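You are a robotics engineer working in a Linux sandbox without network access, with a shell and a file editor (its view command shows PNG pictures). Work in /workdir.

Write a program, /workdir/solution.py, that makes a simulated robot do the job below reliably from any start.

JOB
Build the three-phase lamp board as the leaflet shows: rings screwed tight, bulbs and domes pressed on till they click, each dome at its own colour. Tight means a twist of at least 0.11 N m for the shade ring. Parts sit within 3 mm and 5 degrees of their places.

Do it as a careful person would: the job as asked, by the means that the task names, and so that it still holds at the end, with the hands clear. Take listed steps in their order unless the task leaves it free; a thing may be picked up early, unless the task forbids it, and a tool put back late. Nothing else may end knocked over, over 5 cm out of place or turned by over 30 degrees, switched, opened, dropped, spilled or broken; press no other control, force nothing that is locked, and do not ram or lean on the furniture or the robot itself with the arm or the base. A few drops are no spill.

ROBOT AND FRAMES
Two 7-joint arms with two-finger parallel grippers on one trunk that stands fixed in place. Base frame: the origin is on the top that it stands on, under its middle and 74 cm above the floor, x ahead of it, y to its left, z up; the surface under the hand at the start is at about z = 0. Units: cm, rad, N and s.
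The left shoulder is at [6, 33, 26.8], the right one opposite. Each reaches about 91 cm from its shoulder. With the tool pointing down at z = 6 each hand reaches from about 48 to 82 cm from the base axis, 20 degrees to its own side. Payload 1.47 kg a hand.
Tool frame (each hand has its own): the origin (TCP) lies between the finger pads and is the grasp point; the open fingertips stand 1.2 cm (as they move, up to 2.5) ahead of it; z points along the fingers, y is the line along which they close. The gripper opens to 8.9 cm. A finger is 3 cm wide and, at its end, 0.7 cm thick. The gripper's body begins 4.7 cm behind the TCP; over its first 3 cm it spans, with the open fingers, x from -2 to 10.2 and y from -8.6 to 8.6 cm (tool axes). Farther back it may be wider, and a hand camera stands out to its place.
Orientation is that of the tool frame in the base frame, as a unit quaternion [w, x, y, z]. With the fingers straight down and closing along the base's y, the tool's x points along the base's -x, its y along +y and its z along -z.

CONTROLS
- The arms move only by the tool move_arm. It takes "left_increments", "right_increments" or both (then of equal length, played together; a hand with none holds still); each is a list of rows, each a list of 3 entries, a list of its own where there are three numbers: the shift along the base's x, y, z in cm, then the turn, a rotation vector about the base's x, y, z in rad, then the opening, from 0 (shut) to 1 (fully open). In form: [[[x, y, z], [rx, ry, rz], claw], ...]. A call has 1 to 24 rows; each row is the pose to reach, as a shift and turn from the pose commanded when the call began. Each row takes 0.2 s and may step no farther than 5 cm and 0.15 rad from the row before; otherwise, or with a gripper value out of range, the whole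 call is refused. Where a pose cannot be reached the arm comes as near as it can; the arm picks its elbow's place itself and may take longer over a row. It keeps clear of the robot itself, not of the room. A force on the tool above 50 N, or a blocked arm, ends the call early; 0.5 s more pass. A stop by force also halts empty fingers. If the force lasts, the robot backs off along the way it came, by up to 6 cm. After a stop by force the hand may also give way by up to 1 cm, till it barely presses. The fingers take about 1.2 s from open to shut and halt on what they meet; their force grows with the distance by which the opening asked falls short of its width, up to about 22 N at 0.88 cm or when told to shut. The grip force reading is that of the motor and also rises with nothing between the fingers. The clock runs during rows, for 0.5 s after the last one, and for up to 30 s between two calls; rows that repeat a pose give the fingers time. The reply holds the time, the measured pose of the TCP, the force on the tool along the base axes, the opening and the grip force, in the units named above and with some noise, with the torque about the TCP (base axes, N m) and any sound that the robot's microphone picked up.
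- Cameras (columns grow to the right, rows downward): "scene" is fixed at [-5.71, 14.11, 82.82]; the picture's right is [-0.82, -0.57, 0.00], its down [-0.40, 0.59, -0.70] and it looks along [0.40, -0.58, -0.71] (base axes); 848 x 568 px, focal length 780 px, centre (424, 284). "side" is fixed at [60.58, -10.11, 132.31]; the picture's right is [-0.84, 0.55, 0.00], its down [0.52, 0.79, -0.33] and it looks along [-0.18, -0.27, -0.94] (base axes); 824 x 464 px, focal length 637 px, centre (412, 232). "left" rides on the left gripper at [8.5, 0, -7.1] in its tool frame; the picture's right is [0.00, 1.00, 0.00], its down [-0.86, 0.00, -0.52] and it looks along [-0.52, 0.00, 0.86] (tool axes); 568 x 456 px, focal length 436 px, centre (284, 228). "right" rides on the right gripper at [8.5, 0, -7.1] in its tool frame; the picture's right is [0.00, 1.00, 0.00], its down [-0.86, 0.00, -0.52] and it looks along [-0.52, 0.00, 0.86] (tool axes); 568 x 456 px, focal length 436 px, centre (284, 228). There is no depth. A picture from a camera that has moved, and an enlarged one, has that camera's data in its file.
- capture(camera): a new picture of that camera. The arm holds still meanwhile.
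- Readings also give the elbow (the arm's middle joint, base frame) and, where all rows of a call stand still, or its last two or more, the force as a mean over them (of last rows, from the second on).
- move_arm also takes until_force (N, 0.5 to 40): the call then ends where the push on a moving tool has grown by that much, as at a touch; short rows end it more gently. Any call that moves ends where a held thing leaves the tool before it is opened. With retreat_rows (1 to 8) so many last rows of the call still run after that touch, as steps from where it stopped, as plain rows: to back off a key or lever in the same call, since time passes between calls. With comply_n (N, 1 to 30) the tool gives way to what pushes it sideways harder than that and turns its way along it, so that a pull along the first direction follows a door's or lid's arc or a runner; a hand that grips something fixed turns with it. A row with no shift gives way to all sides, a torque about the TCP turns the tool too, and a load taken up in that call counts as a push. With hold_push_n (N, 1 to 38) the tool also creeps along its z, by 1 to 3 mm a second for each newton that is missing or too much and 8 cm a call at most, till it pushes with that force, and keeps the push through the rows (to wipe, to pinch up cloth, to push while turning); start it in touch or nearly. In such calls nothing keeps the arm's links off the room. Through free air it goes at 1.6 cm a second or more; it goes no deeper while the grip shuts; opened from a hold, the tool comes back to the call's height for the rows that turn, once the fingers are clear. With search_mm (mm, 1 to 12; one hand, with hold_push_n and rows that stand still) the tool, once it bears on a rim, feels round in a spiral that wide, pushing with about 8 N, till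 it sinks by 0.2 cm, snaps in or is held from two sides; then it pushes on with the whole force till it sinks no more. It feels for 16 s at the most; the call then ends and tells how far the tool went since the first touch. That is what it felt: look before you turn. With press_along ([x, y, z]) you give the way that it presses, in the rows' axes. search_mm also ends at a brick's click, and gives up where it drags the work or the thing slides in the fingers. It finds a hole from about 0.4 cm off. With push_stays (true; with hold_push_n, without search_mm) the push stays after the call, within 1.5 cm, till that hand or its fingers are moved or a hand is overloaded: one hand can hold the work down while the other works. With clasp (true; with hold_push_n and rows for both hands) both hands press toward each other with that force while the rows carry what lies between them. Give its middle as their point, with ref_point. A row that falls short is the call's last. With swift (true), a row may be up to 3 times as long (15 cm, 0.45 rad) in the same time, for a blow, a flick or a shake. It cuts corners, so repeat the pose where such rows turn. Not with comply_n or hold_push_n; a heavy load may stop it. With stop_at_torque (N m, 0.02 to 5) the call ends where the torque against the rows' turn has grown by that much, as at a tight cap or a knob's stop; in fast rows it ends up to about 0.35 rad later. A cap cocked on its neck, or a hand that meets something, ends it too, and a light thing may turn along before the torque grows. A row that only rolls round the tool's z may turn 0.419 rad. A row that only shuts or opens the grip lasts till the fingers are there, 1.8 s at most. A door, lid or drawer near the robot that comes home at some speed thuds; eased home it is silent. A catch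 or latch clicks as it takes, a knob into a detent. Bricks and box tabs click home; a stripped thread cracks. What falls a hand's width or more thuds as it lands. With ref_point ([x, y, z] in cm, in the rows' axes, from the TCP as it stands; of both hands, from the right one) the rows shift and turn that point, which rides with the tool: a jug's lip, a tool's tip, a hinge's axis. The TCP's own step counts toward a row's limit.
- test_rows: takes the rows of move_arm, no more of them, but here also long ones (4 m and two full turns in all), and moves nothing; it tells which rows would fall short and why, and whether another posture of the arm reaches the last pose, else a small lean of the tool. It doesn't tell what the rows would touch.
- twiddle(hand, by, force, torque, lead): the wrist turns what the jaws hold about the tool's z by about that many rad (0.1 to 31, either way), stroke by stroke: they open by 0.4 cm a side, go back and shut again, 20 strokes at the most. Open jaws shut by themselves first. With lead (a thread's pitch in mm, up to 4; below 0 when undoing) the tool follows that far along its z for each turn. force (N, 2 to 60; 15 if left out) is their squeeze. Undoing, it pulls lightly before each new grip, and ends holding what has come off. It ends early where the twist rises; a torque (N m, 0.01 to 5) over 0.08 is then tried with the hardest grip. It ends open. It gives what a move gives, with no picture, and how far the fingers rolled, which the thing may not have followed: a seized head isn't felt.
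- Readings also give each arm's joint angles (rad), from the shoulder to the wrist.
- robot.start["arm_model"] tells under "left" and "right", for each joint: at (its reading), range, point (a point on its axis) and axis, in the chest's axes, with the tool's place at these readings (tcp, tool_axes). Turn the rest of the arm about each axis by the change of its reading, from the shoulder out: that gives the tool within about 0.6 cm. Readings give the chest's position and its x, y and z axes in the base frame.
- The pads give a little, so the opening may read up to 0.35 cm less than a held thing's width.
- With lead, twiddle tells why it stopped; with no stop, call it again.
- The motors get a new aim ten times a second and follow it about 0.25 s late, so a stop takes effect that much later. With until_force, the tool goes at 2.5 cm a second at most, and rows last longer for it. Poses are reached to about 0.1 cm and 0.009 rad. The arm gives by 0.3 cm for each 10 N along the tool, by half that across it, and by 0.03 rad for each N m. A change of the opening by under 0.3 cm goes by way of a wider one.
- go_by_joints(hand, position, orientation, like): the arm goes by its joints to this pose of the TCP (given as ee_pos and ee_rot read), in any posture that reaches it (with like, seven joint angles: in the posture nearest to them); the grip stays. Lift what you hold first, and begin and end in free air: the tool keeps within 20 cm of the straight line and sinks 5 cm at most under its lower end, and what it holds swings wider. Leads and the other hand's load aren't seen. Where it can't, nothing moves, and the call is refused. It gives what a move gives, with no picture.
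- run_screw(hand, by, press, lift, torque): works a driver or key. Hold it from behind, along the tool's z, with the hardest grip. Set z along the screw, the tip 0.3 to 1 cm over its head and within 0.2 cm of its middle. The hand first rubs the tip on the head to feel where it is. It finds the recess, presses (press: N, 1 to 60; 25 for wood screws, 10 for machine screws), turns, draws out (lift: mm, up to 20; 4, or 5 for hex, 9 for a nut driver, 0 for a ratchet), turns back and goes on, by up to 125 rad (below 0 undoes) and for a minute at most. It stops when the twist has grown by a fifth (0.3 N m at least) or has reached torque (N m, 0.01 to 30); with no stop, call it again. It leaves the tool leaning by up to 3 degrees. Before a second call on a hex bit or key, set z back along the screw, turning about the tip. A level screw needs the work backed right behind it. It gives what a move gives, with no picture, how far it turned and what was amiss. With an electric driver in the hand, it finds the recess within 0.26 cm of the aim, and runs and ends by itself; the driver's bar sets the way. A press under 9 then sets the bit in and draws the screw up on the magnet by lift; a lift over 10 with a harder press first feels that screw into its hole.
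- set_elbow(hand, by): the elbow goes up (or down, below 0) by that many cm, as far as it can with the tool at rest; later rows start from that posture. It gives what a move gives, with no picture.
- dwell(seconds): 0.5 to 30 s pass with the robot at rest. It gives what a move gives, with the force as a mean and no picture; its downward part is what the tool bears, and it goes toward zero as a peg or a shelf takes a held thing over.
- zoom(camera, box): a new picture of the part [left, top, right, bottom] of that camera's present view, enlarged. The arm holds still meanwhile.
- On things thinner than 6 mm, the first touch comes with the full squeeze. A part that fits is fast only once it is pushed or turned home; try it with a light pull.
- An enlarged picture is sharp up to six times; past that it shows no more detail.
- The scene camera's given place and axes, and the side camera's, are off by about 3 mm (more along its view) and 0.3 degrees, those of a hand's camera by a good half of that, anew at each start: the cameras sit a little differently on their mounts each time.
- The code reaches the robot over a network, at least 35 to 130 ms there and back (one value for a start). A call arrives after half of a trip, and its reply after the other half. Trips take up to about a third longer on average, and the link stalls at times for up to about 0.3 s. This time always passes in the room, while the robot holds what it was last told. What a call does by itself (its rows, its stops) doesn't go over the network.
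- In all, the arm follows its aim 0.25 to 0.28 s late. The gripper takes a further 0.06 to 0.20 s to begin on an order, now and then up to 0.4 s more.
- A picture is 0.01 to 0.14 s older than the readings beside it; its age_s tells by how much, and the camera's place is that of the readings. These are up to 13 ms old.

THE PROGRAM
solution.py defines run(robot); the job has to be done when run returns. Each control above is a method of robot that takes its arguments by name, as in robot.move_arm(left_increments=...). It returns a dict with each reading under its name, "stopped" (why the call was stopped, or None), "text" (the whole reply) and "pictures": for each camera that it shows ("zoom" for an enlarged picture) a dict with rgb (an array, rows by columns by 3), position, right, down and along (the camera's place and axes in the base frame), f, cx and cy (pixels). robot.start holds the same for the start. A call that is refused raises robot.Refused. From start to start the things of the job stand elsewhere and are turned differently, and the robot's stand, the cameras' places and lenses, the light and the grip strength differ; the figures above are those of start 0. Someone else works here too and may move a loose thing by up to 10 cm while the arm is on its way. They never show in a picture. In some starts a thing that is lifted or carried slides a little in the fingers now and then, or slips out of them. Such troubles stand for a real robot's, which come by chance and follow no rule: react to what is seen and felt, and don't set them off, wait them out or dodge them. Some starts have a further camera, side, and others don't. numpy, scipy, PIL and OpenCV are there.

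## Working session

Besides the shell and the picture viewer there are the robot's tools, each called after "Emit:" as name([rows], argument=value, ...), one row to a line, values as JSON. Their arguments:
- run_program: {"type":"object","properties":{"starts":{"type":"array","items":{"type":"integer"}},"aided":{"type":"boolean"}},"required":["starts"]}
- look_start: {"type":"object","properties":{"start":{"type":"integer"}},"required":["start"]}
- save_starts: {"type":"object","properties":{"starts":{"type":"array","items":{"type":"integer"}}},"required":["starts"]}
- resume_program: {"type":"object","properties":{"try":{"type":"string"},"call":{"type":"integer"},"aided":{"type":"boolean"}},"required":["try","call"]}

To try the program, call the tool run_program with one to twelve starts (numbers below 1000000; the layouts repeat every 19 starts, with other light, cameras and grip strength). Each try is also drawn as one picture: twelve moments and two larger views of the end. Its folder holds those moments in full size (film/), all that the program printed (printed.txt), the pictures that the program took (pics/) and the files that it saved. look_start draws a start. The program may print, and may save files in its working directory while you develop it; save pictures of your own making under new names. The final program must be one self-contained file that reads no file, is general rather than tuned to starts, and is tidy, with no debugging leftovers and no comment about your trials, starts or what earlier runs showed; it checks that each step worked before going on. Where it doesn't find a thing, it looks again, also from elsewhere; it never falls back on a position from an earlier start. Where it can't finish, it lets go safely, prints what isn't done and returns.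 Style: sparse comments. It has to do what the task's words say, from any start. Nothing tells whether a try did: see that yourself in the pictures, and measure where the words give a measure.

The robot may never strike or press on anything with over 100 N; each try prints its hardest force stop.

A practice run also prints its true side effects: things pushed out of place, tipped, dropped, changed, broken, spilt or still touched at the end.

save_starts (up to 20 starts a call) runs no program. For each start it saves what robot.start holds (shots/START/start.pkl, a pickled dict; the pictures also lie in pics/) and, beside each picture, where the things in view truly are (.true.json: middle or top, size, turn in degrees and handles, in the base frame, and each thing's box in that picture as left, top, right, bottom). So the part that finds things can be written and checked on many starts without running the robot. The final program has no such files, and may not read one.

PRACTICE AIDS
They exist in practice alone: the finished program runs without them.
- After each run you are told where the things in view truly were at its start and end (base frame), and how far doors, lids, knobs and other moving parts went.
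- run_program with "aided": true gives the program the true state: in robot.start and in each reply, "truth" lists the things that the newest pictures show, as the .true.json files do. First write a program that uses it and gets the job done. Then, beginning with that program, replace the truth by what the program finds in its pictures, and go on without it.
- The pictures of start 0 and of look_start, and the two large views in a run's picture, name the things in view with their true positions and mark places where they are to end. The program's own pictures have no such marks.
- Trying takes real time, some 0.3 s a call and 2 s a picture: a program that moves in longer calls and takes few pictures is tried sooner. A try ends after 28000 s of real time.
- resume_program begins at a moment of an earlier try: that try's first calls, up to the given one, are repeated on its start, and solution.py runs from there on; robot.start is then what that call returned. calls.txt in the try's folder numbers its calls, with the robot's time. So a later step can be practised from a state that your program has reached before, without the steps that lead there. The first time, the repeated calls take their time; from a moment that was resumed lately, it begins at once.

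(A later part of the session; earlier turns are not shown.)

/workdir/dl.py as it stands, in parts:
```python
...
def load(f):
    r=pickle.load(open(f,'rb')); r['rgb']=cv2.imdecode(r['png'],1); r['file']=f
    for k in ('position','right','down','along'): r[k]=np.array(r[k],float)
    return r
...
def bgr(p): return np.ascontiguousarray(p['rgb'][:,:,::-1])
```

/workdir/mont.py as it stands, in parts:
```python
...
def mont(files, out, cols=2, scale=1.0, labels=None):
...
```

```bash
cd /workdir && cat src/m2_arm.py
```

```text
# ---------------------------------------------------------------- arms

def beads(first, last, count):
    return np.linspace(first, last, count)


# Balls (x, y, z, radius) round the right arm's links, from its shoulder, with all joints at zero.
LINKS = [
    np.vstack([beads((0, 0, -24, 5), (0, 0, -12, 4.8), 4), beads((-2, 0, -27, 6.5), (0, 0, -28, 6.5), 2)]),
    np.vstack([beads((0, -1, -8, 4.8), (0, -1, 0, 5.3), 3), (0, 4, 0, 5)]),
    np.vstack([beads((0, 8.5, 0, 5.3), (0, 8.5, 11, 4.8), 4), beads((0, 4, 13, 4.8), (0, -0.5, 17, 5), 3)]),
    np.vstack([beads((1, 0, 22, 4.7), (5.25, 2.5, 29.3, 4.7), 3), (5.25, -4, 29.3, 4.6)]),
    np.vstack([beads((5.25, -9, 29.3, 4.6), (-2.5, -9, 40, 4.4), 4),
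               (-2.5, -4, 41, 4.4), (-2.5, 1, 38, 4.5), (-2.5, 0, 46, 4.4)]),
    np.vstack([beads((-2.5, -1, 50, 4.2), (-2.5, -7, 57, 3.3), 3), (-2.5, -7, 63.5, 4.2)]),
    np.vstack([beads((-2.5, 2, 63.5, 4.5), (-10.1, 0, 63.5, 4.4), 3),
               beads((-10.1, 0, 60.5, 4.2), (-10.1, 0, 70, 4.2), 3)]),
]
MAST = np.vstack([(0, 0, 1.5, 5), beads((-5, 0, 8, 3), (5, 0, 8, 3), 5),
                  beads((-0.5, 0, 10, 2.6), (-17, 0, 66, 2.6), 19), (-15, 0, 72, 11)])


def gripper_balls(width):
    """Balls (x, y, z, radius, distance to keep) round the gripper, in the tool frame."""
    half, tip = width / 2, fingertip(width)
    side = [(x, half + 0.3, tip - 0.4, 0.4, 0.2) for x in (-1.15, 0, 1.15)]
    side += [(x, half + 0.6, tip - z, 0.7, 0.2) for x in (-0.9, 0, 0.9) for z in (1.6, 2.6, 3.6)]
    side += [(x, half + 1.3, tip - 4.6, 1.3, 0.4) for x in (-0.7, 0.7)]
    side += [(0, 2.2 + 0.42 * width, -4.0, 1.8, 0.5), (0, 3.6 + 0.35 * width, -6.0, 2.0, 0.5),
             (0, 2.3, -7.4, 3.0, 0.5), (0, 1.6, -11, 3.8, 0.6), (0, 1.5, -15.5, 4.3, 0.8)]
    side = np.array(side)
    middle = [(-3.9, 0, -9.9, 2.2, 0.6), (8.7, 0, -8, 2.3, 0.6), (6, 0, -10.5, 1.8, 0.6), (3.8, 0, -12.5, 1.8, 0.6)]
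    return np.vstack([side, side * [1, -1, 1, 1, 1], middle])


class Arm:
    """Kinematics of one arm, for many postures at once."""

    def __init__(self, model, chest, axes, sign):
        self.sign = sign
        self.low, self.high = np.array(model['range']).T
        self.set_joints(np.array(model['point']) @ axes + chest, unit(np.array(model['axis']) @ axes))
        self.tcp = np.array(model['tcp']) @ axes + chest
        self.tool = Rotation.from_matrix((np.array(model['tool_axes']) @ axes).T).as_matrix()
        zero = -np.array([model['at']])
        (self.tcp,), (self.tool,), (points,), (spins,) = self.chain(zero)
        self.set_joints(points, spins)
        self.link_of = np.concatenate([[k] * len(balls) for k, balls in enumerate(LINKS)])
        self.links = np.vstack(LINKS) * [1, sign, 1, 1] + [*points[0], 0]

    def set_joints(self, points, axes):
        self.points, self.axes = points, axes
        self.cross = np.array([np.cross(np.eye(3), axis) for axis in axes])

    def frames(self, q):
        rot = np.tile(np.eye(3), (len(q), 8, 1, 1))
        shift = np.zeros((len(q), 8, 3))
        for k, (point, cross) in enumerate(zip(self.points, self.cross)):
            angle = q[:, k, None, None]
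            rot[:, k + 1] = rot[:, k] @ (np.eye(3) + np.sin(angle) * cross + (1 - np.cos(angle)) * (cross @ cross))
            shift[:, k + 1] = shift[:, k] + (rot[:, k] - rot[:, k + 1]) @ point
        return rot, shift

    def chain(self, q):
        """The TCP, the tool's axes, and a point on and the direction of each joint's axis."""
        rot, shift = self.frames(q)
        points = np.einsum('nkij,kj->nki', rot[:, :7], self.points) + shift[:, :7]
        axes = np.einsum('nkij,kj->nki', rot[:, :7], self.axes)
        return rot[:, 7] @ self.tcp + shift[:, 7], rot[:, 7] @ self.tool, points, axes

    def solve(self, pos, rot, q, elbow_give=1.0, rounds=25):
        """Postures near q that reach the poses, and which of them do."""
        q = np.array(q, float)
        give = np.array([1, 1, elbow_give, 1, 1, 1, 1])
        for _ in range(rounds):
            tcp, tool, points, axes = self.chain(q)
            error = np.hstack([pos - tcp, 30 * rotvec(rot @ tool.transpose(0, 2, 1))])
            jac = np.concatenate([np.cross(axes, tcp[:, None] - points), 30 * axes], 2) * give[:, None]
            gram = jac.transpose(0, 2, 1) @ jac + 0.3 * np.eye(6)
            step = (jac @ np.linalg.solve(gram, error[..., None]))[..., 0] * give
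            q += step / np.maximum(1, np.abs(step).max(1, keepdims=True) / 0.5)
        q[:, ::2] = wrap(q[:, ::2])
        return q, (norm(error) < 0.02) & (self.slack(q) > 0.06)

    def slack(self, q):
        return np.minimum(np.minimum(q - self.low, self.high - q).min(-1), q[..., 3] - 0.3)

    def seeds(self, pos, rot, swivel):
        wrist = pos - 25 * rot[:, :, 2] - self.points[0]
        bearing = np.arctan2(wrist[:, 1], wrist[:, 0])
        reach = np.clip(norm(wrist) / 70, 0, 1)
        q = np.zeros((len(pos), 7))
        q[:, 0], q[:, 1], q[:, 2] = self.sign * bearing - swivel, 1.8 * reach - 1.2, swivel
        q[:, 3], q[:, 5] = 3.3 - 2.2 * reach, 1.1
        q[:, 6] = wrap(self.sign * (bearing - np.arctan2(rot[:, 1, 0], rot[:, 0, 0])))
        return q

    def balls(self, q, width, load=None):
        """Centres for each posture, radii and distances to keep: the links first, then the hand."""
        rot, shift = self.frames(q)
        hand = gripper_balls(width) if load is None else np.vstack([gripper_balls(width), load])
        link_of = np.r_[self.link_of, [7] * len(hand)]
        local = np.vstack([self.links[:, :3], hand[:, :3] @ self.tool.T + self.tcp])
        centres = np.einsum('nmij,mj->nmi', rot[:, link_of], local) + shift[:, link_of]
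        return centres, np.r_[self.links[:, 3], hand[:, 3]], np.r_[[1.5] * len(self.links), hand[:, 4]], link_of


def spacing(first, second):
    """Distances between two batches of point sets."""
    square = (first ** 2).sum(-1)[..., None] + (second ** 2).sum(-1)[..., None, :]
    return np.sqrt(np.maximum(square - 2 * first @ np.swapaxes(second, -1, -2), 0))


@dataclass(eq=False)
class Plan:
    """A posture from which the tool can go straight to the pose of index `choice`."""
    hand: str
    choice: int
    q: np.ndarray
    score: float


class Body:
    """The robot: its readings, and moves that keep clear of the room."""
    SWIVELS = (0.0, 0.5, -0.5, 1.0, -1.0, 1.6, -1.6)
    PACE = np.array([1.0, 1.0, 0.8, 0.8, 0.5, 0.5, 0.2])

    def __init__(self, robot, room):
        self.robot, self.room = robot, room
        self.state = dict(robot.start)
        chest, axes = np.array(self.state['chest position']), np.array(self.state['chest axes'])
        self.arms = {hand: Arm(self.state['arm_model'][hand], chest, axes, sign)
                     for hand, sign in zip(HANDS, (-1, 1))}
        self.claw = {hand: min(1.0, self.width(hand) / FULL_WIDTH) for hand in HANDS}
        self.load = dict.fromkeys(HANDS)
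        self.rest = {}
        self.heard = ''
        self.random = np.random.default_rng(0)

    def pos(self, hand):
        return np.array(self.state[hand + '_ee_pos'], float)

    def rot(self, hand):
        return Rotation.from_quat(np.roll(self.state[hand + '_ee_rot'], -1)).as_matrix()

    def joints(self, hand):
        return np.array(self.state[hand + '_joint angles'], float)

    def width(self, hand):
        return self.state[hand + '_gripper_width']

    def twist(self, hand):
        return self.state[hand + '_moment'][2]

    def call(self, control, **arguments):
        reply = getattr(self.robot, control)(**arguments)
        self.state.update(reply)
        self.heard += ' ' + str(reply.get('heard') or '')
        trace(self, control, arguments, reply)  #D
        return reply

    # -- planning

    def clearance(self, hand, q, width, load=None, skip=(), other=None, least=0.0):
        """For each posture, the smallest gap as a multiple of the distance to keep."""
        centres, radius, keep, link = self.arms[hand].balls(q, width, load)
        base, base_radius = centres[:, link <= 2], radius[link <= 2]
        ends = link >= 5
        own = (spacing(centres[:, ends], base) - base_radius).min(2) - radius[ends]
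        centres, radius, keep = centres[:, link > 0], radius[link > 0], np.maximum(keep[link > 0], least)
        gap = self.room.gap(centres, skip)
        gap = np.minimum(gap, np.where(keep > 0.3, centres[..., 2], centres[..., 2] + 0.6))
        gap = np.minimum(gap, (spacing(centres, MAST[:, :3]) - MAST[:, 3]).min(2) - 0.5)
        partner = OTHER[hand]
        other = self.joints(partner) if other is None else other
        (fixed,), fixed_radius, _, _ = self.arms[partner].balls(other[None], self.width(partner), self.load[partner])
        gap = np.minimum(gap, (spacing(centres, fixed) - fixed_radius).min(2) - 1.5)
        return np.minimum(((gap - radius) / keep).min(1), 1 + own.min(1))

    def plans(self, hand, poses, width, rise=0.0, load=None, skip=(), costs=None, other=None):
        """Ways to stand `rise` above one of the poses and come down to it, the best first."""
        arm = self.arms[hand]
        choice = np.repeat(np.arange(len(poses)), len(self.SWIVELS))
        swivel = np.tile(self.SWIVELS, len(poses))
        pos, rot = (np.array(column)[choice] for column in zip(*poses))
        rise = np.broadcast_to(rise, len(poses))[choice]
        q, good = arm.solve(pos, rot, arm.seeds(pos, rot, swivel), elbow_give=0.05)
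        clear, slack = np.full(len(q), 3.0), arm.slack(q)
        for share in np.linspace(0, 1, 4) if rise.any() else [1]:
            if not good.any():
                return []
            k = np.flatnonzero(good)
            lifted, reached = arm.solve(pos[k] + share * rise[k, None] * UP, rot[k], q[k], rounds=6)
            gap = self.clearance(hand, lifted, width, load if share == 1 else None, skip, other)
            clear[k], slack[k] = np.minimum(clear[k], gap), np.minimum(slack[k], arm.slack(lifted))
            good[k] = reached & (clear[k] > 1) & (np.abs(lifted - q[k]).max(1) < 0.6)
            q[k] = lifted
        score = clear + 2 * np.minimum(slack, 0.4) - 0.4 * np.abs(q[:, 2]) + 2.5 * np.minimum(q[:, 1] + 0.9, 0)
        score -= 0.25 * norm((q - self.joints(hand)) * self.PACE)
        if costs is not None:
            score -= np.asarray(costs)[choice]
        return [Plan(hand, choice[k], q[k], score[k]) for k in np.argsort(-score) if good[k]]

    def edge_is_clear(self, hand, first, last):
        count = 3 + int(norm((last - first) * self.PACE) / 0.03)
        q = np.linspace(first, last, count)
        gap = self.clearance(hand, q, self.width(hand), self.load[hand], least=1.0)
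        share = np.linspace(0, 1, count)
        need = np.minimum(1, np.minimum(gap[0] + share, gap[-1] + 1 - share) - 0.1)
        return bool((gap >= need).all())

    def route(self, hand, goal, detour=False):
        """Postures that lead to the goal, by way of higher ones where the straight way is not free."""
        arm, start = self.arms[hand], self.joints(hand)
        if not detour and self.edge_is_clear(hand, start, goal):
            return [goal]
        ends = np.array([start, goal])
        tcp, tool, _, _ = arm.chain(ends)
        count = 160
        share = self.random.choice([0.0, 1.0, 0.3, 0.5, 0.7], count)[:, None]
        guess = start + share * (goal - start)
        guess[:, 2] += self.random.normal(0, 0.3, count)
        spread = self.random.choice([0.0, 0.4, 1.0], count)[:, None]
        pos = tcp[0] + share * (tcp[1] - tcp[0]) + spread * self.random.normal(0, 12, (count, 3)) * [1, 1, 0]
        pos[:, 2] += self.random.uniform(2, 10 + 15 * spread[:, 0])
        vias, good = arm.solve(pos, arm.chain(guess)[1], guess, elbow_give=0.3, rounds=12)
        good &= self.clearance(hand, vias, self.width(hand), self.load[hand], least=1.0) > 1.3
        nodes = np.vstack([ends, vias[good]])
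        cost = norm((nodes[:, None] - nodes) * self.PACE) + 0.15
        cost[0, 1] = cost[1, 0] = 0
        checked = set()
        for _ in range(250):
            before = dijkstra(cost, indices=0, return_predecessors=True)[1]
            if before[1] < 0:
                break
            path = [1]
            while path[0]:
                path.insert(0, before[path[0]])
            for edge in zip(path, path[1:]):
                if edge not in checked and not self.edge_is_clear(hand, *nodes[list(edge)]):
                    cost[edge] = cost[edge[::-1]] = 0
                    break
                checked.add(edge)
            else:
                return list(nodes[path[1:]])
        return None

    # -- moving

    def travel(self, hand, goal):
        """Go through free air to a posture; False if no way is found."""
        for attempt in range(3):
            path = self.route(hand, goal, detour=attempt > 0)
            try:
                for q in path or []:
                    self.swing(hand, q)
            except self.robot.Refused as refusal:  #D
                print('   refused', hand, np.round(q, 2), refusal)  #D
                continue  #D
            except self.robot.Refused:
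                continue
            if path:
                return True
        return False

    def swing(self, hand, goal):
        """Short steps, so that the arm keeps to the checked line between its postures."""
        arm, start = self.arms[hand], self.joints(hand)
        elbow = arm.chain(np.linspace(start, goal, 9))[2][:, 3, 2]
        count = int(max(np.abs(goal - start)[:6].max() / 0.6, 8 * np.abs(np.diff(elbow)).max() / 6)) + 1
        steps = np.linspace(start, goal, count + 1)[1:]
        for q, pos, rot in zip(steps, *arm.chain(steps)[:2]):
            orientation = np.roll(Rotation.from_matrix(rot).as_quat(), 1)
            reply = self.call('go_by_joints', hand=hand, position=pos.tolist(),
                              orientation=orientation.tolist(), like=q.tolist())
            if reply['stopped']:
                raise Trouble(reply['stopped'])
            if np.abs(self.joints(hand) - q).max() > 0.3:
                raise Trouble('the arm took another posture than planned')

    def take(self, plans, target=None):
        """Travel to the first plan that works; with `target`, its pose must be in straight reach."""
        for plan in plans[:1] + plans[1::4][:5]:
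            self.make_way(plan.hand)
            if self.travel(plan.hand, plan.q) and (target is None or self.in_reach(plan.hand, *target[plan.choice])):
                return plan
        raise Trouble('no free way there')

    def in_reach(self, hand, pos, rot):
        rows = self.rows(hand, pos, rot, 2.0, 0.14)
        reply = self.robot.test_rows(**{hand + '_increments': rows})
        if any('fall short' in key for key in reply): print('   test_rows', reply['text'])  #D
        return not any('fall short' in key and value for key, value in reply.items())

    def choose_rest(self):
        for hand, y in zip(HANDS, (38, -33)):
            poses = [(np.array([x, y, z]), facing(h)) for x, z in ((24, 58), (30, 55)) for h in headings(8)]
            costs = [0.0] * 8 + [0.5] * 8
            plans = self.plans(hand, poses, FULL_WIDTH, costs=costs, other=np.zeros(7))
            self.rest[hand] = min(plans[:12], key=lambda plan: abs(plan.q[2]) + 0.2 * abs(plan.q[6])).q

    def park(self, hand):
        if np.abs(self.joints(hand) - self.rest[hand]).max() > 0.15 and not self.travel(hand, self.rest[hand]):
            raise Trouble(f'the {hand} arm cannot get out of the way')

    def make_way(self, hand):
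        if self.load[OTHER[hand]] is None:
            self.park(OTHER[hand])

    def rows(self, hand, pos, rot, step, turn_step):
        shift, spin = pos - self.pos(hand), rotvec(rot @ self.rot(hand).T)
        count = int(np.clip(np.ceil(max(norm(shift) / step, norm(spin) / turn_step)), 1, 24))
        return [[(shift * k / count).tolist(), (spin * k / count).tolist(), self.claw[hand]]
                for k in range(1, count + 1)]

    def play(self, hand, rows, **options):
        """Run rows; True if they ended early at a touch or torque that was asked for."""
        reply = self.call('move_arm', **{hand + '_increments': rows}, **options)
        stopped = reply['stopped'] or ''
        if stopped and not any(words in stopped for words in ('asked', 'sank', 'search')):
            raise Trouble(stopped)
        return bool(stopped)

    def move(self, hand, pos, rot=None, step=2.0, **options):
        rot = self.rot(hand) if rot is None else rot
        return self.play(hand, self.rows(hand, pos, rot, step, 0.14), **options)

    def settle(self, hand, pos, rot, within=0.06):
        for _ in range(4):
            error = pos - self.pos(hand)
            if norm(error * [1, 1, 0.4]) < within and norm(rotvec(rot @ self.rot(hand).T)) < 0.012:
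                return
            self.move(hand, pos, rot)

    def set_width(self, hand, width):
        self.claw[hand] = float(np.clip(width / FULL_WIDTH, 0, 1))
        self.play(hand, [[[0, 0, 0], [0, 0, 0], self.claw[hand]]])
```

```bash
cd /workdir && cat src/m5_job.py
```

```text
# ---------------------------------------------------------------- the job

# Width between the pads, opening to come down with, height of the fingertips on the part.
GRIP = {'plate': (5.6, 7.2, -0.45), 'ring': (3.95, 5.3, 0.25), 'bulb': (2.1, 3.5, 2.3),
        'dome': (3.35, 4.8, 2.0), 'bow': (1.4, 3.4, 10.6)}
# Height of a part's underside: just over what it may first touch, and once it has been put on.
ENTRY = {'plate': 7.4, 'ring': 7.4, 'bulb': 7.4, 'dome': 10.8, 'bow': 4.9}
SEAT = {'plate': 4.0, 'ring': 4.8, 'bulb': 5.7, 'dome': 5.7, 'bow': 1.5}
CARRY = 13.2
TIGHT = 0.25
STILL = [0.0, 0.0, 0.0]
DOWN = [0.0, 0.0, -1.0]


def grasp(kind, pitch, offset, floor):
    """The tool's pose in the frame of a part whose underside is `floor` above the table."""
    width, _, height = GRIP[kind]
    if kind in ('plate', 'bow'):
        height = max(height - 0.5 * pitch, 0.1 - floor)
    rot = facing(0, pitch)
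    corner = np.array([offset - min(1.5, 0.25 / np.tan(pitch + 1e-6)), 0, height])
    return corner + 1.5 * rot[:, 0] - fingertip(width) * rot[:, 2], rot


def grasp_styles(kind):
    """Cost, lean and shift along the part, the plainest first."""
    offsets = (0, 6, -6) if kind == 'plate' else (0,)
    pitches = (0, 0.25) if kind == 'bow' else (0, 0.25, 0.5, 0.75)
    return sorted((2 * pitch + 0.1 * abs(offset), pitch, offset) for pitch in pitches for offset in offsets)


def spun(place, hold):
    """The tool's poses for a part at `place` that is held as `hold`, over the part's symmetries."""
    spins = [rz(angle) for angle in headings(2 if place.kind in ('plate', 'bow') else 24)]
    return [(place.at(spin @ hold[0]), place.rot @ spin @ hold[1]) for spin in spins]


def load_balls(kind, hold):
    """Balls round a held part, in the tool frame."""
    if kind == 'plate':
        balls = [(x, y, 0.2, 1.5) for x in np.linspace(-10, 10, 9) for y in (-1.5, 1.5)]
    elif kind == 'bow':
        balls = [(x, 0, z, 0.8) for x in (-BOW_SPAN, BOW_SPAN) for z in np.linspace(0.8, BOW_BAR, 6)]
    else:
        radius = SOLIDS[kind][0][3]
        balls = [(0, 0, z, radius) for z in (0.7 * radius, max(0.7 * radius, HEIGHT[kind] - radius))]
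    balls = np.array(balls)
    return np.c_[(balls[:, :3] - hold[0]) @ hold[1], balls[:, 3], [0.5] * len(balls)]


class Job:
    def __init__(self, robot):
        self.room = Room()
        self.body = Body(robot, self.room)
        self.eyes = Eyes(self.body, self.room)
        self.fitted = {}
        self.hand = 'right'

    @property
    def board(self):
        return self.room.all('board')[0]

    def seat(self, kind, place):
        return Thing(kind, self.board.at([place, 0, SEAT[kind]]), self.board.rot)

    def watch_board(self, hand):
        """Measure the board again; True if it stood where it was thought to."""
        before = self.board.at([[-10, 0, 0], [10, 0, 0]])
        if not self.eyes.refine(self.board, hand):
            raise Trouble('the board is not in view')
        for (kind, place), thing in self.fitted.items():
            thing.pos, thing.rot = self.board.at([place, 0, thing.pos[2]]), self.board.rot
        return norm(self.board.at([[-10, 0, 0], [10, 0, 0]]) - before).max() < 1.5

    def loose(self, kind, colour):
        return [thing for thing in self.room.all(kind)
                if thing not in self.fitted.values() and thing.colour == colour]

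    # -- picking up

    def seat_plans(self, hand, seat, hold, other=None):
        poses = spun(seat, hold)
        stops = [(pos + max(0.0, BOARD_TOP + 0.9 - pos[2] + fingertip(3) + 1.5 * abs(rot[2, 0])) * UP, rot)
                 for pos, rot in poses] if seat.kind == 'plate' else poses
        rise = CARRY - seat.pos[2] - (stops[0][0][2] - poses[0][0][2])
        plans = self.body.plans(hand, stops, GRIP[seat.kind][0] + 0.8, rise, load_balls(seat.kind, hold), other=other)
        return plans, stops

    def choose_grasp(self, thing, seat):
        """The hand and grasp that suit both the part's place and its seat."""
        best = None
        for cost, pitch, offset in grasp_styles(thing.kind):
            if best and best[0] > 3.4 - cost:
                break
            hold = grasp(thing.kind, pitch, offset, thing.pos[2])
            poses = spun(thing, hold)
            costs = [self.eyes.crowding(thing, pos, rot, GRIP[thing.kind][1]) for pos, rot in poses]
            for hand in HANDS:
                other = self.body.rest[OTHER[hand]]
                picks = self.body.plans(hand, poses, GRIP[thing.kind][1], CARRY - thing.pos[2],
                                        skip=[thing], costs=costs, other=other)
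                puts = picks and self.seat_plans(hand, seat, hold, other)[0]
                if puts:
                    score = min(picks[0].score, puts[0].score) - cost
                    if best is None or score > best[0]:
                        best = score, picks, poses, hold
        if best is None:
            raise Trouble(f'the {thing.kind} cannot be reached')
        print('  grasp', thing.kind, thing.pos, best[1][0].hand, round(best[0], 1), best[3][0], np.round(best[1][0].q, 2))  #D
        return best[1:]

    def pick(self, thing, seat):
        """Take a part up to carrying height; gives the hand and the tool's pose in the part's frame."""
        body = self.body
        width, opening, _ = GRIP[thing.kind]
        for _ in range(4):
            plans, poses, hold = self.choose_grasp(thing, seat)
            hand = self.hand = plans[0].hand
            self.eyes.calibrate(hand)
            body.set_width(hand, opening)
            choice = body.take(plans, poses).choice
            if not self.eyes.refine(thing, hand):
                self.room.things.remove(thing)
                raise Trouble(f'the {thing.kind} is not where it was')
            pos, rot = min(spun(thing, hold), key=lambda pose: norm(rotvec(pose[1] @ poses[choice][1].T)))
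            if norm(pos - poses[choice][0]) < 1.0 and norm(rotvec(rot @ poses[choice][1].T)) < 0.15:
                break
        else:
            raise Trouble(f'the {thing.kind} keeps moving')
        above = HEIGHT[thing.kind] - GRIP[thing.kind][2] + 0.8
        body.move(hand, pos + above * UP, rot)
        body.settle(hand, pos + above * UP, rot, 0.12)
        if body.move(hand, pos, rot, step=0.4, until_force=5) and body.pos(hand)[2] > pos[2] + 0.25:
            raise Trouble(f'the fingers met something beside the {thing.kind}')
        body.set_width(hand, 0)
        if abs(body.width(hand) - width) > 0.3:
            raise Trouble(f'the fingers did not close on the {thing.kind}')
        tool_pos, tool_rot = body.pos(hand), body.rot(hand)
        thing.pos = thing.pos + tool_rot[:, 1] * ((tool_pos - thing.pos) @ tool_rot[:, 1])
        thing.rot = turn(np.cross(thing.rot[:, 2], tool_rot[:, 1]) * -(thing.rot[:, 2] @ tool_rot[:, 1])) @ rz(
            heading_of(tool_rot))
        hold = (tool_pos - thing.pos) @ thing.rot, thing.rot.T @ tool_rot
        self.room.things.remove(thing)
        body.load[hand] = load_balls(thing.kind, hold)
        body.move(hand, tool_pos + 1.5 * UP, tool_rot, step=0.5)
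        body.move(hand, tool_pos + (CARRY - thing.pos[2]) * UP, tool_rot)
        return hand, self.eyes.held(thing, hand, hold)

    # -- putting on

    def bring(self, thing, place, hand, hold):
        """Carry the part over its seat; gives the tool's pose with the part on the seat."""
        for _ in range(4):
            plans, stops = self.seat_plans(hand, self.seat(thing.kind, place), hold)
            self.body.take(plans, stops)
            if self.watch_board(hand):
                break
        else:
            raise Trouble('the board keeps moving')
        hold = self.eyes.held(thing, hand, hold)
        now = self.body.rot(hand)
        return min(spun(self.seat(thing.kind, place), hold), key=lambda pose: norm(rotvec(pose[1] @ now.T))), hold

    def insert(self, thing, hand, pos, rot):
        """Lower the part onto its seat, feeling for the way where it catches."""
        body, kind = self.body, thing.kind
        entry = pos + (ENTRY[kind] - SEAT[kind]) * UP
        body.move(hand, entry, rot, step=1.0)
        body.settle(hand, entry, rot)
        note(self, thing, hand, 'entry')  #D
        if kind == 'dome':
            entry = pos + (HOLDER_TOP + 0.4 - SEAT[kind]) * UP
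            if not body.move(hand, entry, rot, step=0.3, until_force=3):
                body.settle(hand, entry, rot)
        slack = {'plate': 1.1, 'bow': 1.2}.get(kind, 0.45)
        depth = -0.4
        for _ in range(3):
            body.move(hand, np.r_[body.pos(hand)[:2], pos[2] + depth], rot, step=0.2, until_force=3)
            note(self, thing, hand, f'touch {body.pos(hand) - pos}')  #D
            if body.pos(hand)[2] - pos[2] < slack:
                break
            body.play(hand, [[STILL, STILL, 0]] * 6, hold_push_n=8, press_along=DOWN)
            note(self, thing, hand, f'push8 {body.pos(hand) - pos}')  #D
            if body.pos(hand)[2] - pos[2] < slack:
                break
            body.play(hand, [[STILL, STILL, 0]] * 2, hold_push_n=8, search_mm=4, press_along=DOWN)
            note(self, thing, hand, f'search {body.pos(hand) - pos}')  #D
            if body.pos(hand)[2] - pos[2] < slack:
                break
        else:
            raise Trouble(f'the {kind} does not go on')
        if kind in ('bulb', 'dome'):
            for push in (11, 16):
                body.play(hand, [[STILL, STILL, 0]] * 5, hold_push_n=push, press_along=DOWN)
                note(self, thing, hand, f'push {body.pos(hand) - pos}')  #D
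                if 'snap' in body.heard:
                    break
            body.move(hand, body.pos(hand) + 0.4 * UP)

    def let_go(self, hand, kind):
        body = self.body
        body.load[hand] = None
        body.set_width(hand, GRIP[kind][0] + 1.0)
        body.move(hand, body.pos(hand) + 2 * UP, step=0.7)
        body.move(hand, body.pos(hand) + (CARRY - SEAT[kind] - 2) * UP)

    def fit(self, kind, place):
        colour = self.eyes.labels[place] if kind == 'dome' else ''
        if not self.loose(kind, colour):
            self.eyes.survey()
        seat = self.seat(kind, place)
        things = sorted(self.loose(kind, colour), key=lambda thing: norm(thing.pos - seat.pos))
        if not things:
            raise Trouble(f'no {colour} {kind} is in sight')
        thing = things[0]
        hand, hold = self.pick(thing, seat)
        (pos, rot), hold = self.bring(thing, place, hand, hold)
        self.body.heard = ''
        self.insert(thing, hand, pos, rot)
        self.let_go(hand, kind)
        thing.pos, thing.rot = self.seat(kind, place).pos, self.board.rot
        self.fitted[kind, place] = thing
        self.room.things.append(thing)
        self.watch_board(hand)
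        note(self, thing, hand, 'done ' + self.body.heard)  #D

    # -- screwing

    def plan_strokes(self, ring):
        """Hand, posture over the ring and length of a clockwise stroke from there."""
        body, best = self.body, None
        poses = [(ring.pos * [1, 1, 0] + 7.25 * UP, facing(heading)) for heading in headings(8)]
        for hand in (self.hand, OTHER[self.hand]):
            arm, other = body.arms[hand], body.rest[OTHER[hand]]
            for plan in body.plans(hand, poses, 5.0, 8.0, skip=[ring], other=other)[:8]:
                pos, rot = poses[plan.choice]
                low = np.repeat(arm.solve(pos[None], rot[None], plan.q[None])[0], 58, 0)
                low[:, 6] = arm.sign * np.linspace(-2.85, 2.85, 58)
                gap = body.clearance(hand, low, 5.0, skip=[ring], other=other)
                high = np.c_[np.tile(plan.q[:6], (58, 1)), low[:, 6]]
                gap = np.minimum(gap, body.clearance(hand, high, 5.0, other=other))
                for steps in (19, 14, 9):
                    worst = np.lib.stride_tricks.sliding_window_view(np.minimum(gap, 2.0), steps + 2).min(1)
                    first = np.argmax(worst - 0.02 * np.abs(high[:len(worst), 6] - body.joints(hand)[6]))
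                    score = worst[first] + 0.1 * steps + 0.5 * plan.score + 0.4 * (hand == self.hand)
                    if worst[first] > 1 and (best is None or score > best[0]):
                        best = score, hand, high[first], 0.1 * steps
        if best is None:
            raise Trouble('there is no room to turn the ring')
        return best[1:]

    def tighten(self, place):
        body, ring = self.body, self.fitted['ring', place]
        for _ in range(3):
            hand, q, stroke = self.plan_strokes(ring)
            self.hand = hand
            self.eyes.calibrate(hand)
            body.set_width(hand, 5.0)
            body.take([Plan(hand, 0, q, 0)])
            if self.watch_board(hand):
                break
        else:
            raise Trouble('the board keeps moving')
        pos, rot = self.board.at([place, 0, 7.25]), facing(heading_of(body.rot(hand)))
        body.move(hand, pos + 2.6 * UP, rot)
        body.settle(hand, pos + 2.6 * UP, rot, 0.1)
        if body.move(hand, pos, rot, step=0.4, until_force=4):
            raise Trouble('the fingers do not get down beside the ring')
        count = int(np.ceil(stroke / 0.08))
        turned, seated = 0.0, False
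        while turned < 20:
            body.settle(hand, pos, rot, 0.1)
            body.set_width(hand, 0)
            if not 3.7 < body.width(hand) < 4.2:
                raise Trouble('the fingers did not close on the ring')
            if seated and self.snug(hand, stroke):
                note(self, ring, hand, f'tight {turned:.1f}')  #D
                ring.pos[2] = 4.4
                self.let_go(hand, 'ring')
                return
            if not seated:
                rows = [[STILL, [0, 0, -stroke * k / count], 0] for k in range(1, count + 1)]
                seated = body.play(hand, rows, hold_push_n=6, stop_at_torque=0.12)
            else:
                seated = False
            turned += wrap(heading_of(rot) - heading_of(body.rot(hand)))
            note(self, ring, hand, f'stroke {turned:.1f} {seated}')  #D
            body.set_width(hand, 5.0)
            body.move(hand, pos, rot)
        raise Trouble('the ring does not get tight')

    def snug(self, hand, room):
        """Turn on in small steps, pressing so that the board stays put; True once the twist is there."""
        body, firm = self.body, 0
        for _ in range(int(room / 0.05)):
            body.play(hand, [[STILL, [0, 0, -0.05], 0]] * 2, hold_push_n=9)
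            print('     snug', body.twist(hand), body.pos(hand), body.width(hand))  #D
            firm = firm + 1 if body.twist(hand) > TIGHT - 0.06 else 0
            if body.pos(hand)[2] < 6.9:
                return False
            if firm >= 2 and body.twist(hand) > TIGHT:
                return True
        return False

    # -- the whole

    def recover(self):
        body = self.body
        for hand in HANDS:
            if body.load[hand] is not None or body.pos(hand)[2] < 16:
                body.load[hand] = None
                body.set_width(hand, min(FULL_WIDTH, body.width(hand) + 1.2))
                body.move(hand, body.pos(hand) + 10 * UP)
        self.eyes.survey()

    def build(self):
        self.eyes.survey()
        self.eyes.side_looks()  #D
        steps = [(self.fit, 'plate', 0.0)]
        for place in HOLDERS:
            steps += [(self.fit, 'ring', place), (self.tighten, place)]
        steps += [(self.fit, kind, place) for kind in ('bulb', 'dome') for place in HOLDERS]
        steps += [(self.fit, 'bow', 0.0)]
        for step, *arguments in steps:
            for _ in range(3):
                try:
                    print('STEP', step.__name__, arguments, self.body.state['time'])  #D
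                    step(*arguments)
                    break
                except Trouble as trouble:
                    print('Trying again:', trouble)
                    note(self, None, self.hand, 'trouble')  #D
                    self.recover()
            else:
                print('Not done:', step.__name__, arguments)
                return
        self.body.park(self.hand)
        self.eyes.side_looks()  #D
        print('Done.')


def run(robot):
    Job(robot).build()
```

```bash
cd /workdir && cat src/dev_truth.py src/dev_eyes.py dl.py mont.py; ls runs; ls runs/023_start0 | head -150 | tr '\n' ' '
```

```text
import pickle, time
np.set_printoptions(precision=2, suppress=True, linewidth=170)
KIND = {'lamp board': 'board', 'front plate': 'plate', 'shade ring': 'ring', 'push-in bulb': 'bulb', 'guard bow': 'bow',
        'guard stand': 'stand', 'red lamp dome': 'dome', 'blue lamp dome': 'dome', 'yellow lamp dome': 'dome'}
DEV = {'n': 0, 'calls': 0, 'dump': True, 'truth': []}


def trace(body, control, arguments, reply):
    DEV['calls'] += 1
    extra = {k: v for k, v in reply.items() if v and not k.startswith(
        ('left_', 'right_', 'chest', 'time', 'text', 'pictures', 'truth', 'stops so far')) and 'joints allow' not in k}
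    if 'stopped' in extra and ('as much as was asked' in extra['stopped'] or 'amount asked' in extra['stopped']):
        del extra['stopped']
    extra = {k: v for k, v in extra.items() if not k.startswith('stopped in row')}
    if extra:
        print(f'      [{DEV["calls"]}] {control}', extra)
    if control == 'go_by_joints':
        hand = arguments['hand']
        last = DEV.get(hand)
        if last is not None:
            DEV.setdefault('swings', []).append((reply['time'] - DEV['time'], *(body.joints(hand) - last), np.abs(body.joints(hand) - arguments['like']).max()))
            np.save('swings.npy', np.array(DEV['swings']))
    if 'left_joint angles' in reply:
        for hand in HANDS:
            DEV[hand] = body.joints(hand)
    if 'time' in reply:
        DEV['time'] = reply['time']


def dump(body, picture, camera, tag, truth, **more):
    DEV['n'] += 1
    if truth is not None:
        DEV['truth'] = truth
    if DEV['dump']:
        record = dict(picture, png=cv2.imencode('.png', picture['rgb'])[1], rgb=None, camera=camera, tag=tag, truth=truth,
                      hands={h: (body.pos(h), body.rot(h), body.width(h), body.joints(h)) for h in HANDS}, **more)
        pickle.dump(record, open(f'd{DEV["n"]:03d}_{tag}.pkl', 'wb'))


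def as_thing(t):
    return Thing(KIND[t['name']], np.array([*t['centre'][:2], t['centre'][2] - t['size'][2] / 2 if t['tilt'] < 20 else 0]),
                 rz(np.radians(t['yaw'])), t['name'].split()[0] if 'dome' in t['name'] else '')


def note(job, thing, hand, words):
    body = job.body
    line = ''
    if 'truth' in body.robot.start:
        reply = body.robot.capture(camera=hand)
        DEV['calls'] += 1
        if not words.startswith(('stroke', 'touch', 'push', 'search')):
            dump(body, reply['pictures'][hand], hand, words.split()[0] + '_' + (thing.kind if thing else ''), reply['truth'])
        near = [t for t in reply['truth'] if thing is not None and KIND.get(t['name']) == thing.kind]
        near = sorted(near, key=lambda t: norm(t['centre'] - body.pos(hand)))[:1]
        line = str([(t['centre'], t['yaw'], t['tilt'], t['foot_top_z'][0]) for t in near + [t for t in reply['truth'] if t['name'] == 'lamp board']])
    print(f'    [{DEV["calls"]}] {words} F={body.state[hand + "_wrist_force"]} Mz={body.twist(hand)} w={body.width(hand)} z={body.pos(hand)[2]}', line)


LAYOUTS = [([34.95, -48.53], -77, (-71.0, -28.0, 53.7)), ([38.14, -26.2], -42, (-35.5, 6.5, 48.8)), ([34.79, -30.53], -47, (-40.5, 1.5, 53.8)), ([44.42, -36.12], -47, (-40.5, 1.5, 53.8)), ([36.23, -51.83], -57, (-50.5, -8.5, 53.8)), ([41.16, -21.17], -42, (-35.5, 6.5, 53.8)), ([38.98, -24.93], -42, (-34.6, 7.4, 48.8)), ([41.54, -41.35], -47, (-41.0, 2.0, 53.7)), ([35.79, -29.34], -47, (-41.0, 2.0, 53.7)), ([35.87, -29.23], -52, (-46.0, -3.0, 53.7)), ([34.75, -30.58], -47, (-41.0, 2.0, 53.7)), ([36.94, -27.88], -47, (-36.0, 6.0, 47.6)), ([33.28, -20.63], -47, (-41.0, 2.0, 53.7)), ([39.67, -23.79], -42, (-35.2, 6.8, 48.2)), ([40.37, -22.65], -42, (-35.5, 6.5, 48.8)), ([35.59, -51.01], -57,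 (-47.0, -5.0, 52.4)), ([38.95, -24.95], -42, (-27.9, 14.1, 46.6)), ([43.93, -35.76], -47, (-39.5, 2.5, 53.9)), ([43.72, -32.78], -47, (-42.1, -0.1, 53.0))]
def view_poses(target, distance, pitches, count=12):
    rots = [facing(heading, pitch) for pitch in pitches for heading in headings(count)]
    return [(target - rot @ (CAMERA_AT + distance * CAMERA_ALONG), rot) for rot in rots]


class Eyes:
    def __init__(self, body, room):
        self.body, self.room = body, room
        self.calibrated = set()
        self.labels = {-6.0: 'red', 0.0: 'yellow', 6.0: 'blue'}
        self.surveyed = False

    def shoot(self, camera, tag, box=None, **more):
        reply = self.body.call('capture', camera=camera) if box is None else self.body.call('zoom', camera=camera, box=box)
        dump(self.body, list(reply['pictures'].values())[0], camera, tag, reply['truth'], **more)
        return reply['truth']

    def view(self, hand, target, distance, tag):
        poses = view_poses(np.array(target, float), distance, (0.54, 0.3))
        costs = [0.5 * abs(rot[1, 0]) + 3 * (0.52 - rot[2, 0]) for _, rot in poses]
        self.body.take(self.body.plans(hand, poses, FULL_WIDTH, costs=costs))
        return self.shoot(hand, tag)

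    def survey(self):
        body, room = self.body, self.room
        if not self.surveyed:
            _, room.right_edge, leaf = min(LAYOUTS, key=lambda row: norm(body.pos('right')[:2] - row[0]))
            room.leaflets = [leaf, (leaf[1] + 15, leaf[1] + 60, leaf[2])]
            room.far_wall = leaf[2] + 19.5
            body.choose_rest()
        body.set_width('right', FULL_WIDTH)
        truth = []
        e = room.right_edge
        for target in ((22, e + 20), (42, e + 18), (42, e + 48), (20, e + 50)):
            truth = truth + self.view('right', (*target, 0), 42, 'survey')
        if not self.surveyed:
            self.shoot('scene', 'scene')
        found = {}
        for t in truth:
            if t['name'] in KIND:
                found[t['name'], round(t['centre'][0]), round(t['centre'][1])] = as_thing(t)
        keep = [t for t in room.things if t.kind == 'board' or (t.pos[2] > 3 or t.kind == 'bow' and t.pos[2] > 0.7)]
        room.things[:] = keep + [t for t in found.values() if t.pos[2] < 3 and not (t.kind == 'board' and keep)]
        self.surveyed = True
        print('  survey', e, room.leaflets, [(t.kind, t.pos) for t in room.things])

    def calibrate(self, hand):
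        if hand in self.calibrated:
            return
        self.calibrated.add(hand)
        body, board = self.body, self.room.all('board')[0]
        body.set_width(hand, FULL_WIDTH)
        used = []
        for pitch, distance in ((0.0, 21), (0.45, 22), (0.0, 26), (0.2, 20)):
            poses = view_poses(board.at([0, 0, 6]), distance, [pitch])
            costs = [sum(1.5 * np.cos(heading_of(rot) - h) for h in used) + abs(rot[:, 0] @ board.rot[:, 0]) for _, rot in poses]
            plans = body.plans(hand, poses, FULL_WIDTH, costs=costs, other=body.rest[OTHER[hand]])
            if plans:
                used.append(heading_of(poses[body.take(plans).choice][1]))
                self.shoot(hand, 'calib')

    def side_looks(self):
        pass

    def crowding(self, thing, pos, rot, opening):
        return 0.0

    def refine(self, thing, hand):
        truth = self.shoot(hand, 'refine_' + thing.kind, guess=(thing.kind, thing.pos, thing.rot, thing.colour))
        near = [as_thing(t) for t in truth if KIND.get(t['name']) == thing.kind]
        near = [t for t in near if t.colour == thing.colour and norm(t.pos - thing.pos) < 12 and t.pos[2] < 3]
        if not near:
            return False
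        best = min(near, key=lambda t: norm(t.pos - thing.pos))
        if norm(best.pos - thing.pos) > 0.5:
            print('   MOVED', thing.kind, thing.pos, best.pos, heading_of(thing.rot), heading_of(best.rot))
        thing.pos, thing.rot = best.pos, best.rot
        if thing.kind == 'board':
            thing.pos[2] = 0
        return True

    def held(self, thing, hand, hold):
        body = self.body
        rot = body.rot(hand) @ hold[1].T
        guess = Thing(thing.kind, body.pos(hand) - rot @ hold[0], rot)
        truth = self.shoot(hand, 'held_' + thing.kind, guess=(thing.kind, guess.pos, guess.rot, thing.colour))
        if thing.kind in ('ring', 'bulb', 'dome'):
            self.shoot(hand, 'heldz_' + thing.kind, box=[124, 199, 444, 456], guess=(thing.kind, guess.pos, guess.rot, thing.colour))
        if thing.kind == 'bow':
            self.shoot('left', 'bowleft', guess=(thing.kind, guess.pos, guess.rot, thing.colour))
            self.shoot('scene', 'bowscene', guess=(thing.kind, guess.pos, guess.rot, thing.colour))
        near = [t for t in truth if KIND.get(t['name']) == thing.kind]
        if not near:
            raise Trouble('not in the hand')
        t = min(near, key=lambda t: norm(t['centre'] - guess.pos))
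        error = np.array(t['centre']) - guess.at([0, 0, HEIGHT[thing.kind] / 2])
        print('    held', thing.kind, 'error in tool', error @ body.rot(hand), 'tilt', t['tilt'], 'w', body.width(hand))
        if norm(error) > 2.5:
            raise Trouble('not in the hand')
        if norm(error) > 0.15:
            return hold[0] - error @ rot, hold[1]
        return hold


import pickle,cv2,glob,numpy as np
np.set_printoptions(precision=2,suppress=True,linewidth=170)
def load(f):
    r=pickle.load(open(f,'rb')); r['rgb']=cv2.imdecode(r['png'],1); r['file']=f
    for k in ('position','right','down','along'): r[k]=np.array(r[k],float)
    return r
def ray(p,u,v): d=p['along']+(u-p['cx'])/p['f']*p['right']+(v-p['cy'])/p['f']*p['down']; return d/np.linalg.norm(d)
def proj(p,P):
    d=np.asarray(P)-p['position']; z=d@p['along']
    return np.stack([p['cx']+p['f']*(d@p['right'])/z, p['cy']+p['f']*(d@p['down'])/z],-1)
def tri(obs):
    A=np.zeros((3,3));b=np.zeros(3)
    for p,u,v in obs:
        d=ray(p,u,v); M=np.eye(3)-np.outer(d,d); A+=M; b+=M@p['position']
    return np.linalg.solve(A,b)
def bgr(p): return np.ascontiguousarray(p['rgb'][:,:,::-1])
import sys, cv2, numpy as np
def mont(files, out, cols=2, scale=1.0, labels=None):
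    ims=[cv2.imread(f) if isinstance(f,str) else f for f in files]
    ims=[cv2.resize(i,None,fx=scale,fy=scale,interpolation=cv2.INTER_AREA if scale<1 else cv2.INTER_CUBIC) for i in ims]
    H=max(i.shape[0] for i in ims); W=max(i.shape[1] for i in ims)
    rows=(len(ims)+cols-1)//cols
    M=np.zeros((rows*H,cols*W,3),np.uint8)
    for k,i in enumerate(ims):
        r,c=divmod(k,cols); M[r*H:r*H+i.shape[0],c*W:c*W+i.shape[1]]=i
        l=labels[k] if labels else (files[k][-34:] if isinstance(files[k],str) else str(k))
        cv2.putText(M,l,(c*W+4,r*H+14),0,0.45,(0,255,0),1)
    cv2.imwrite(out,M)
if __name__=='__main__':
    mont(sys.argv[4:],sys.argv[1],int(sys.argv[2]),float(sys.argv[3]))
002_start0
003_start16
004_start3
005_start3
006_start3
007_start3
008_start3
009_start3
010_start3
011_start3
012_start3
013_start3
014_start3
015_start3
016_start3
017_start3
018_start3
019_start0
020_start3
021_start0
022_start3
023_start0
023_start1
023_start11
023_start13
023_start15
023_start16
023_start2
023_start4
023_start5
023_start6
023_start7
023_start9
calls.txt d001_survey.pkl d002_survey.pkl d003_survey.pkl d004_survey.pkl d005_scene.pkl d006_calib.pkl d007_calib.pkl d008_calib.pkl d009_calib.pkl d010_refine_plate.pkl d011_held_plate.pkl d012_refine_board.pkl d013_held_plate.pkl d014_entry_plate.pkl d015_refine_board.pkl d016_done_plate.pkl d017_refine_ring.pkl d018_held_ring.pkl d019_heldz_ring.pkl d020_refine_board.pkl d021_held_ring.pkl d022_heldz_ring.pkl d023_entry_ring.pkl d024_refine_board.pkl d025_done_ring.pkl d026_refine_board.pkl d027_tight_ring.pkl d028_refine_ring.pkl d029_held_ring.pkl d030_heldz_ring.pkl d031_refine_board.pkl d032_held_ring.pkl d033_heldz_ring.pkl d034_entry_ring.pkl d035_refine_board.pkl d036_done_ring.pkl d037_refine_board.pkl d038_tight_ring.pkl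 d039_refine_ring.pkl d040_held_ring.pkl d041_heldz_ring.pkl d042_refine_board.pkl d043_held_ring.pkl d044_heldz_ring.pkl d045_entry_ring.pkl d046_refine_board.pkl d047_done_ring.pkl d048_refine_board.pkl d049_tight_ring.pkl d050_refine_bulb.pkl d051_held_bulb.pkl d052_heldz_bulb.pkl d053_refine_board.pkl d054_refine_board.pkl d055_held_bulb.pkl d056_heldz_bulb.pkl d057_entry_bulb.pkl d058_refine_board.pkl d059_done_bulb.pkl d060_refine_bulb.pkl d061_held_bulb.pkl d062_heldz_bulb.pkl d063_refine_board.pkl d064_held_bulb.pkl d065_heldz_bulb.pkl d066_entry_bulb.pkl d067_refine_board.pkl d068_done_bulb.pkl d069_refine_bulb.pkl d070_held_bulb.pkl d071_heldz_bulb.pkl d072_refine_board.pkl d073_held_bulb.pkl d074_heldz_bulb.pkl d075_entry_bulb.pkl d076_refine_board.pkl d077_done_bulb.pkl d078_refine_dome.pkl d079_held_dome.pkl d080_heldz_dome.pkl d081_refine_board.pkl d082_held_dome.pkl d083_heldz_dome.pkl d084_entry_dome.pkl d085_refine_board.pkl d086_done_dome.pkl d087_refine_dome.pkl d088_held_dome.pkl d089_heldz_dome.pkl d090_refine_board.pkl d091_held_dome.pkl d092_heldz_dome.pkl d093_entry_dome.pkl d094_refine_board.pkl d095_done_dome.pkl d096_refine_dome.pkl d097_held_dome.pkl d098_heldz_dome.pkl d099_refine_board.pkl d100_held_dome.pkl d101_heldz_dome.pkl d102_entry_dome.pkl d103_refine_board.pkl d104_done_dome.pkl d105_refine_bow.pkl d106_held_bow.pkl d107_bowleft.pkl d108_bowscene.pkl d109_refine_board.pkl d110_held_bow.pkl d111_bowleft.pkl d112_bowscene.pkl d113_entry_bow.pkl d114_refine_board.pkl d115_done_bow.pkl film film.png pics printed.txt solution.py swings.npy 
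```

```bash
cd /workdir && python3 -c "
from dl import *; from mont import mont
fs=[f for s in (0,4,7) for f in sorted(glob.glob(f'runs/023_start{s}/d00[1-4]_survey.pkl'))]
mont([bgr(load(f)) for f in fs],'v/a.png',4,0.8,[f[9:] for f in fs])
fs=sorted(glob.glob('runs/023_start2/d00[6-9]*.pkl'))+sorted(glob.glob('runs/023_start2/d01[0-7]*.pkl'))
mont([bgr(load(f)) for f in fs],'v/b.png',4,0.8,[f[9:] for f in fs])
"
```

```text
(no output)
```

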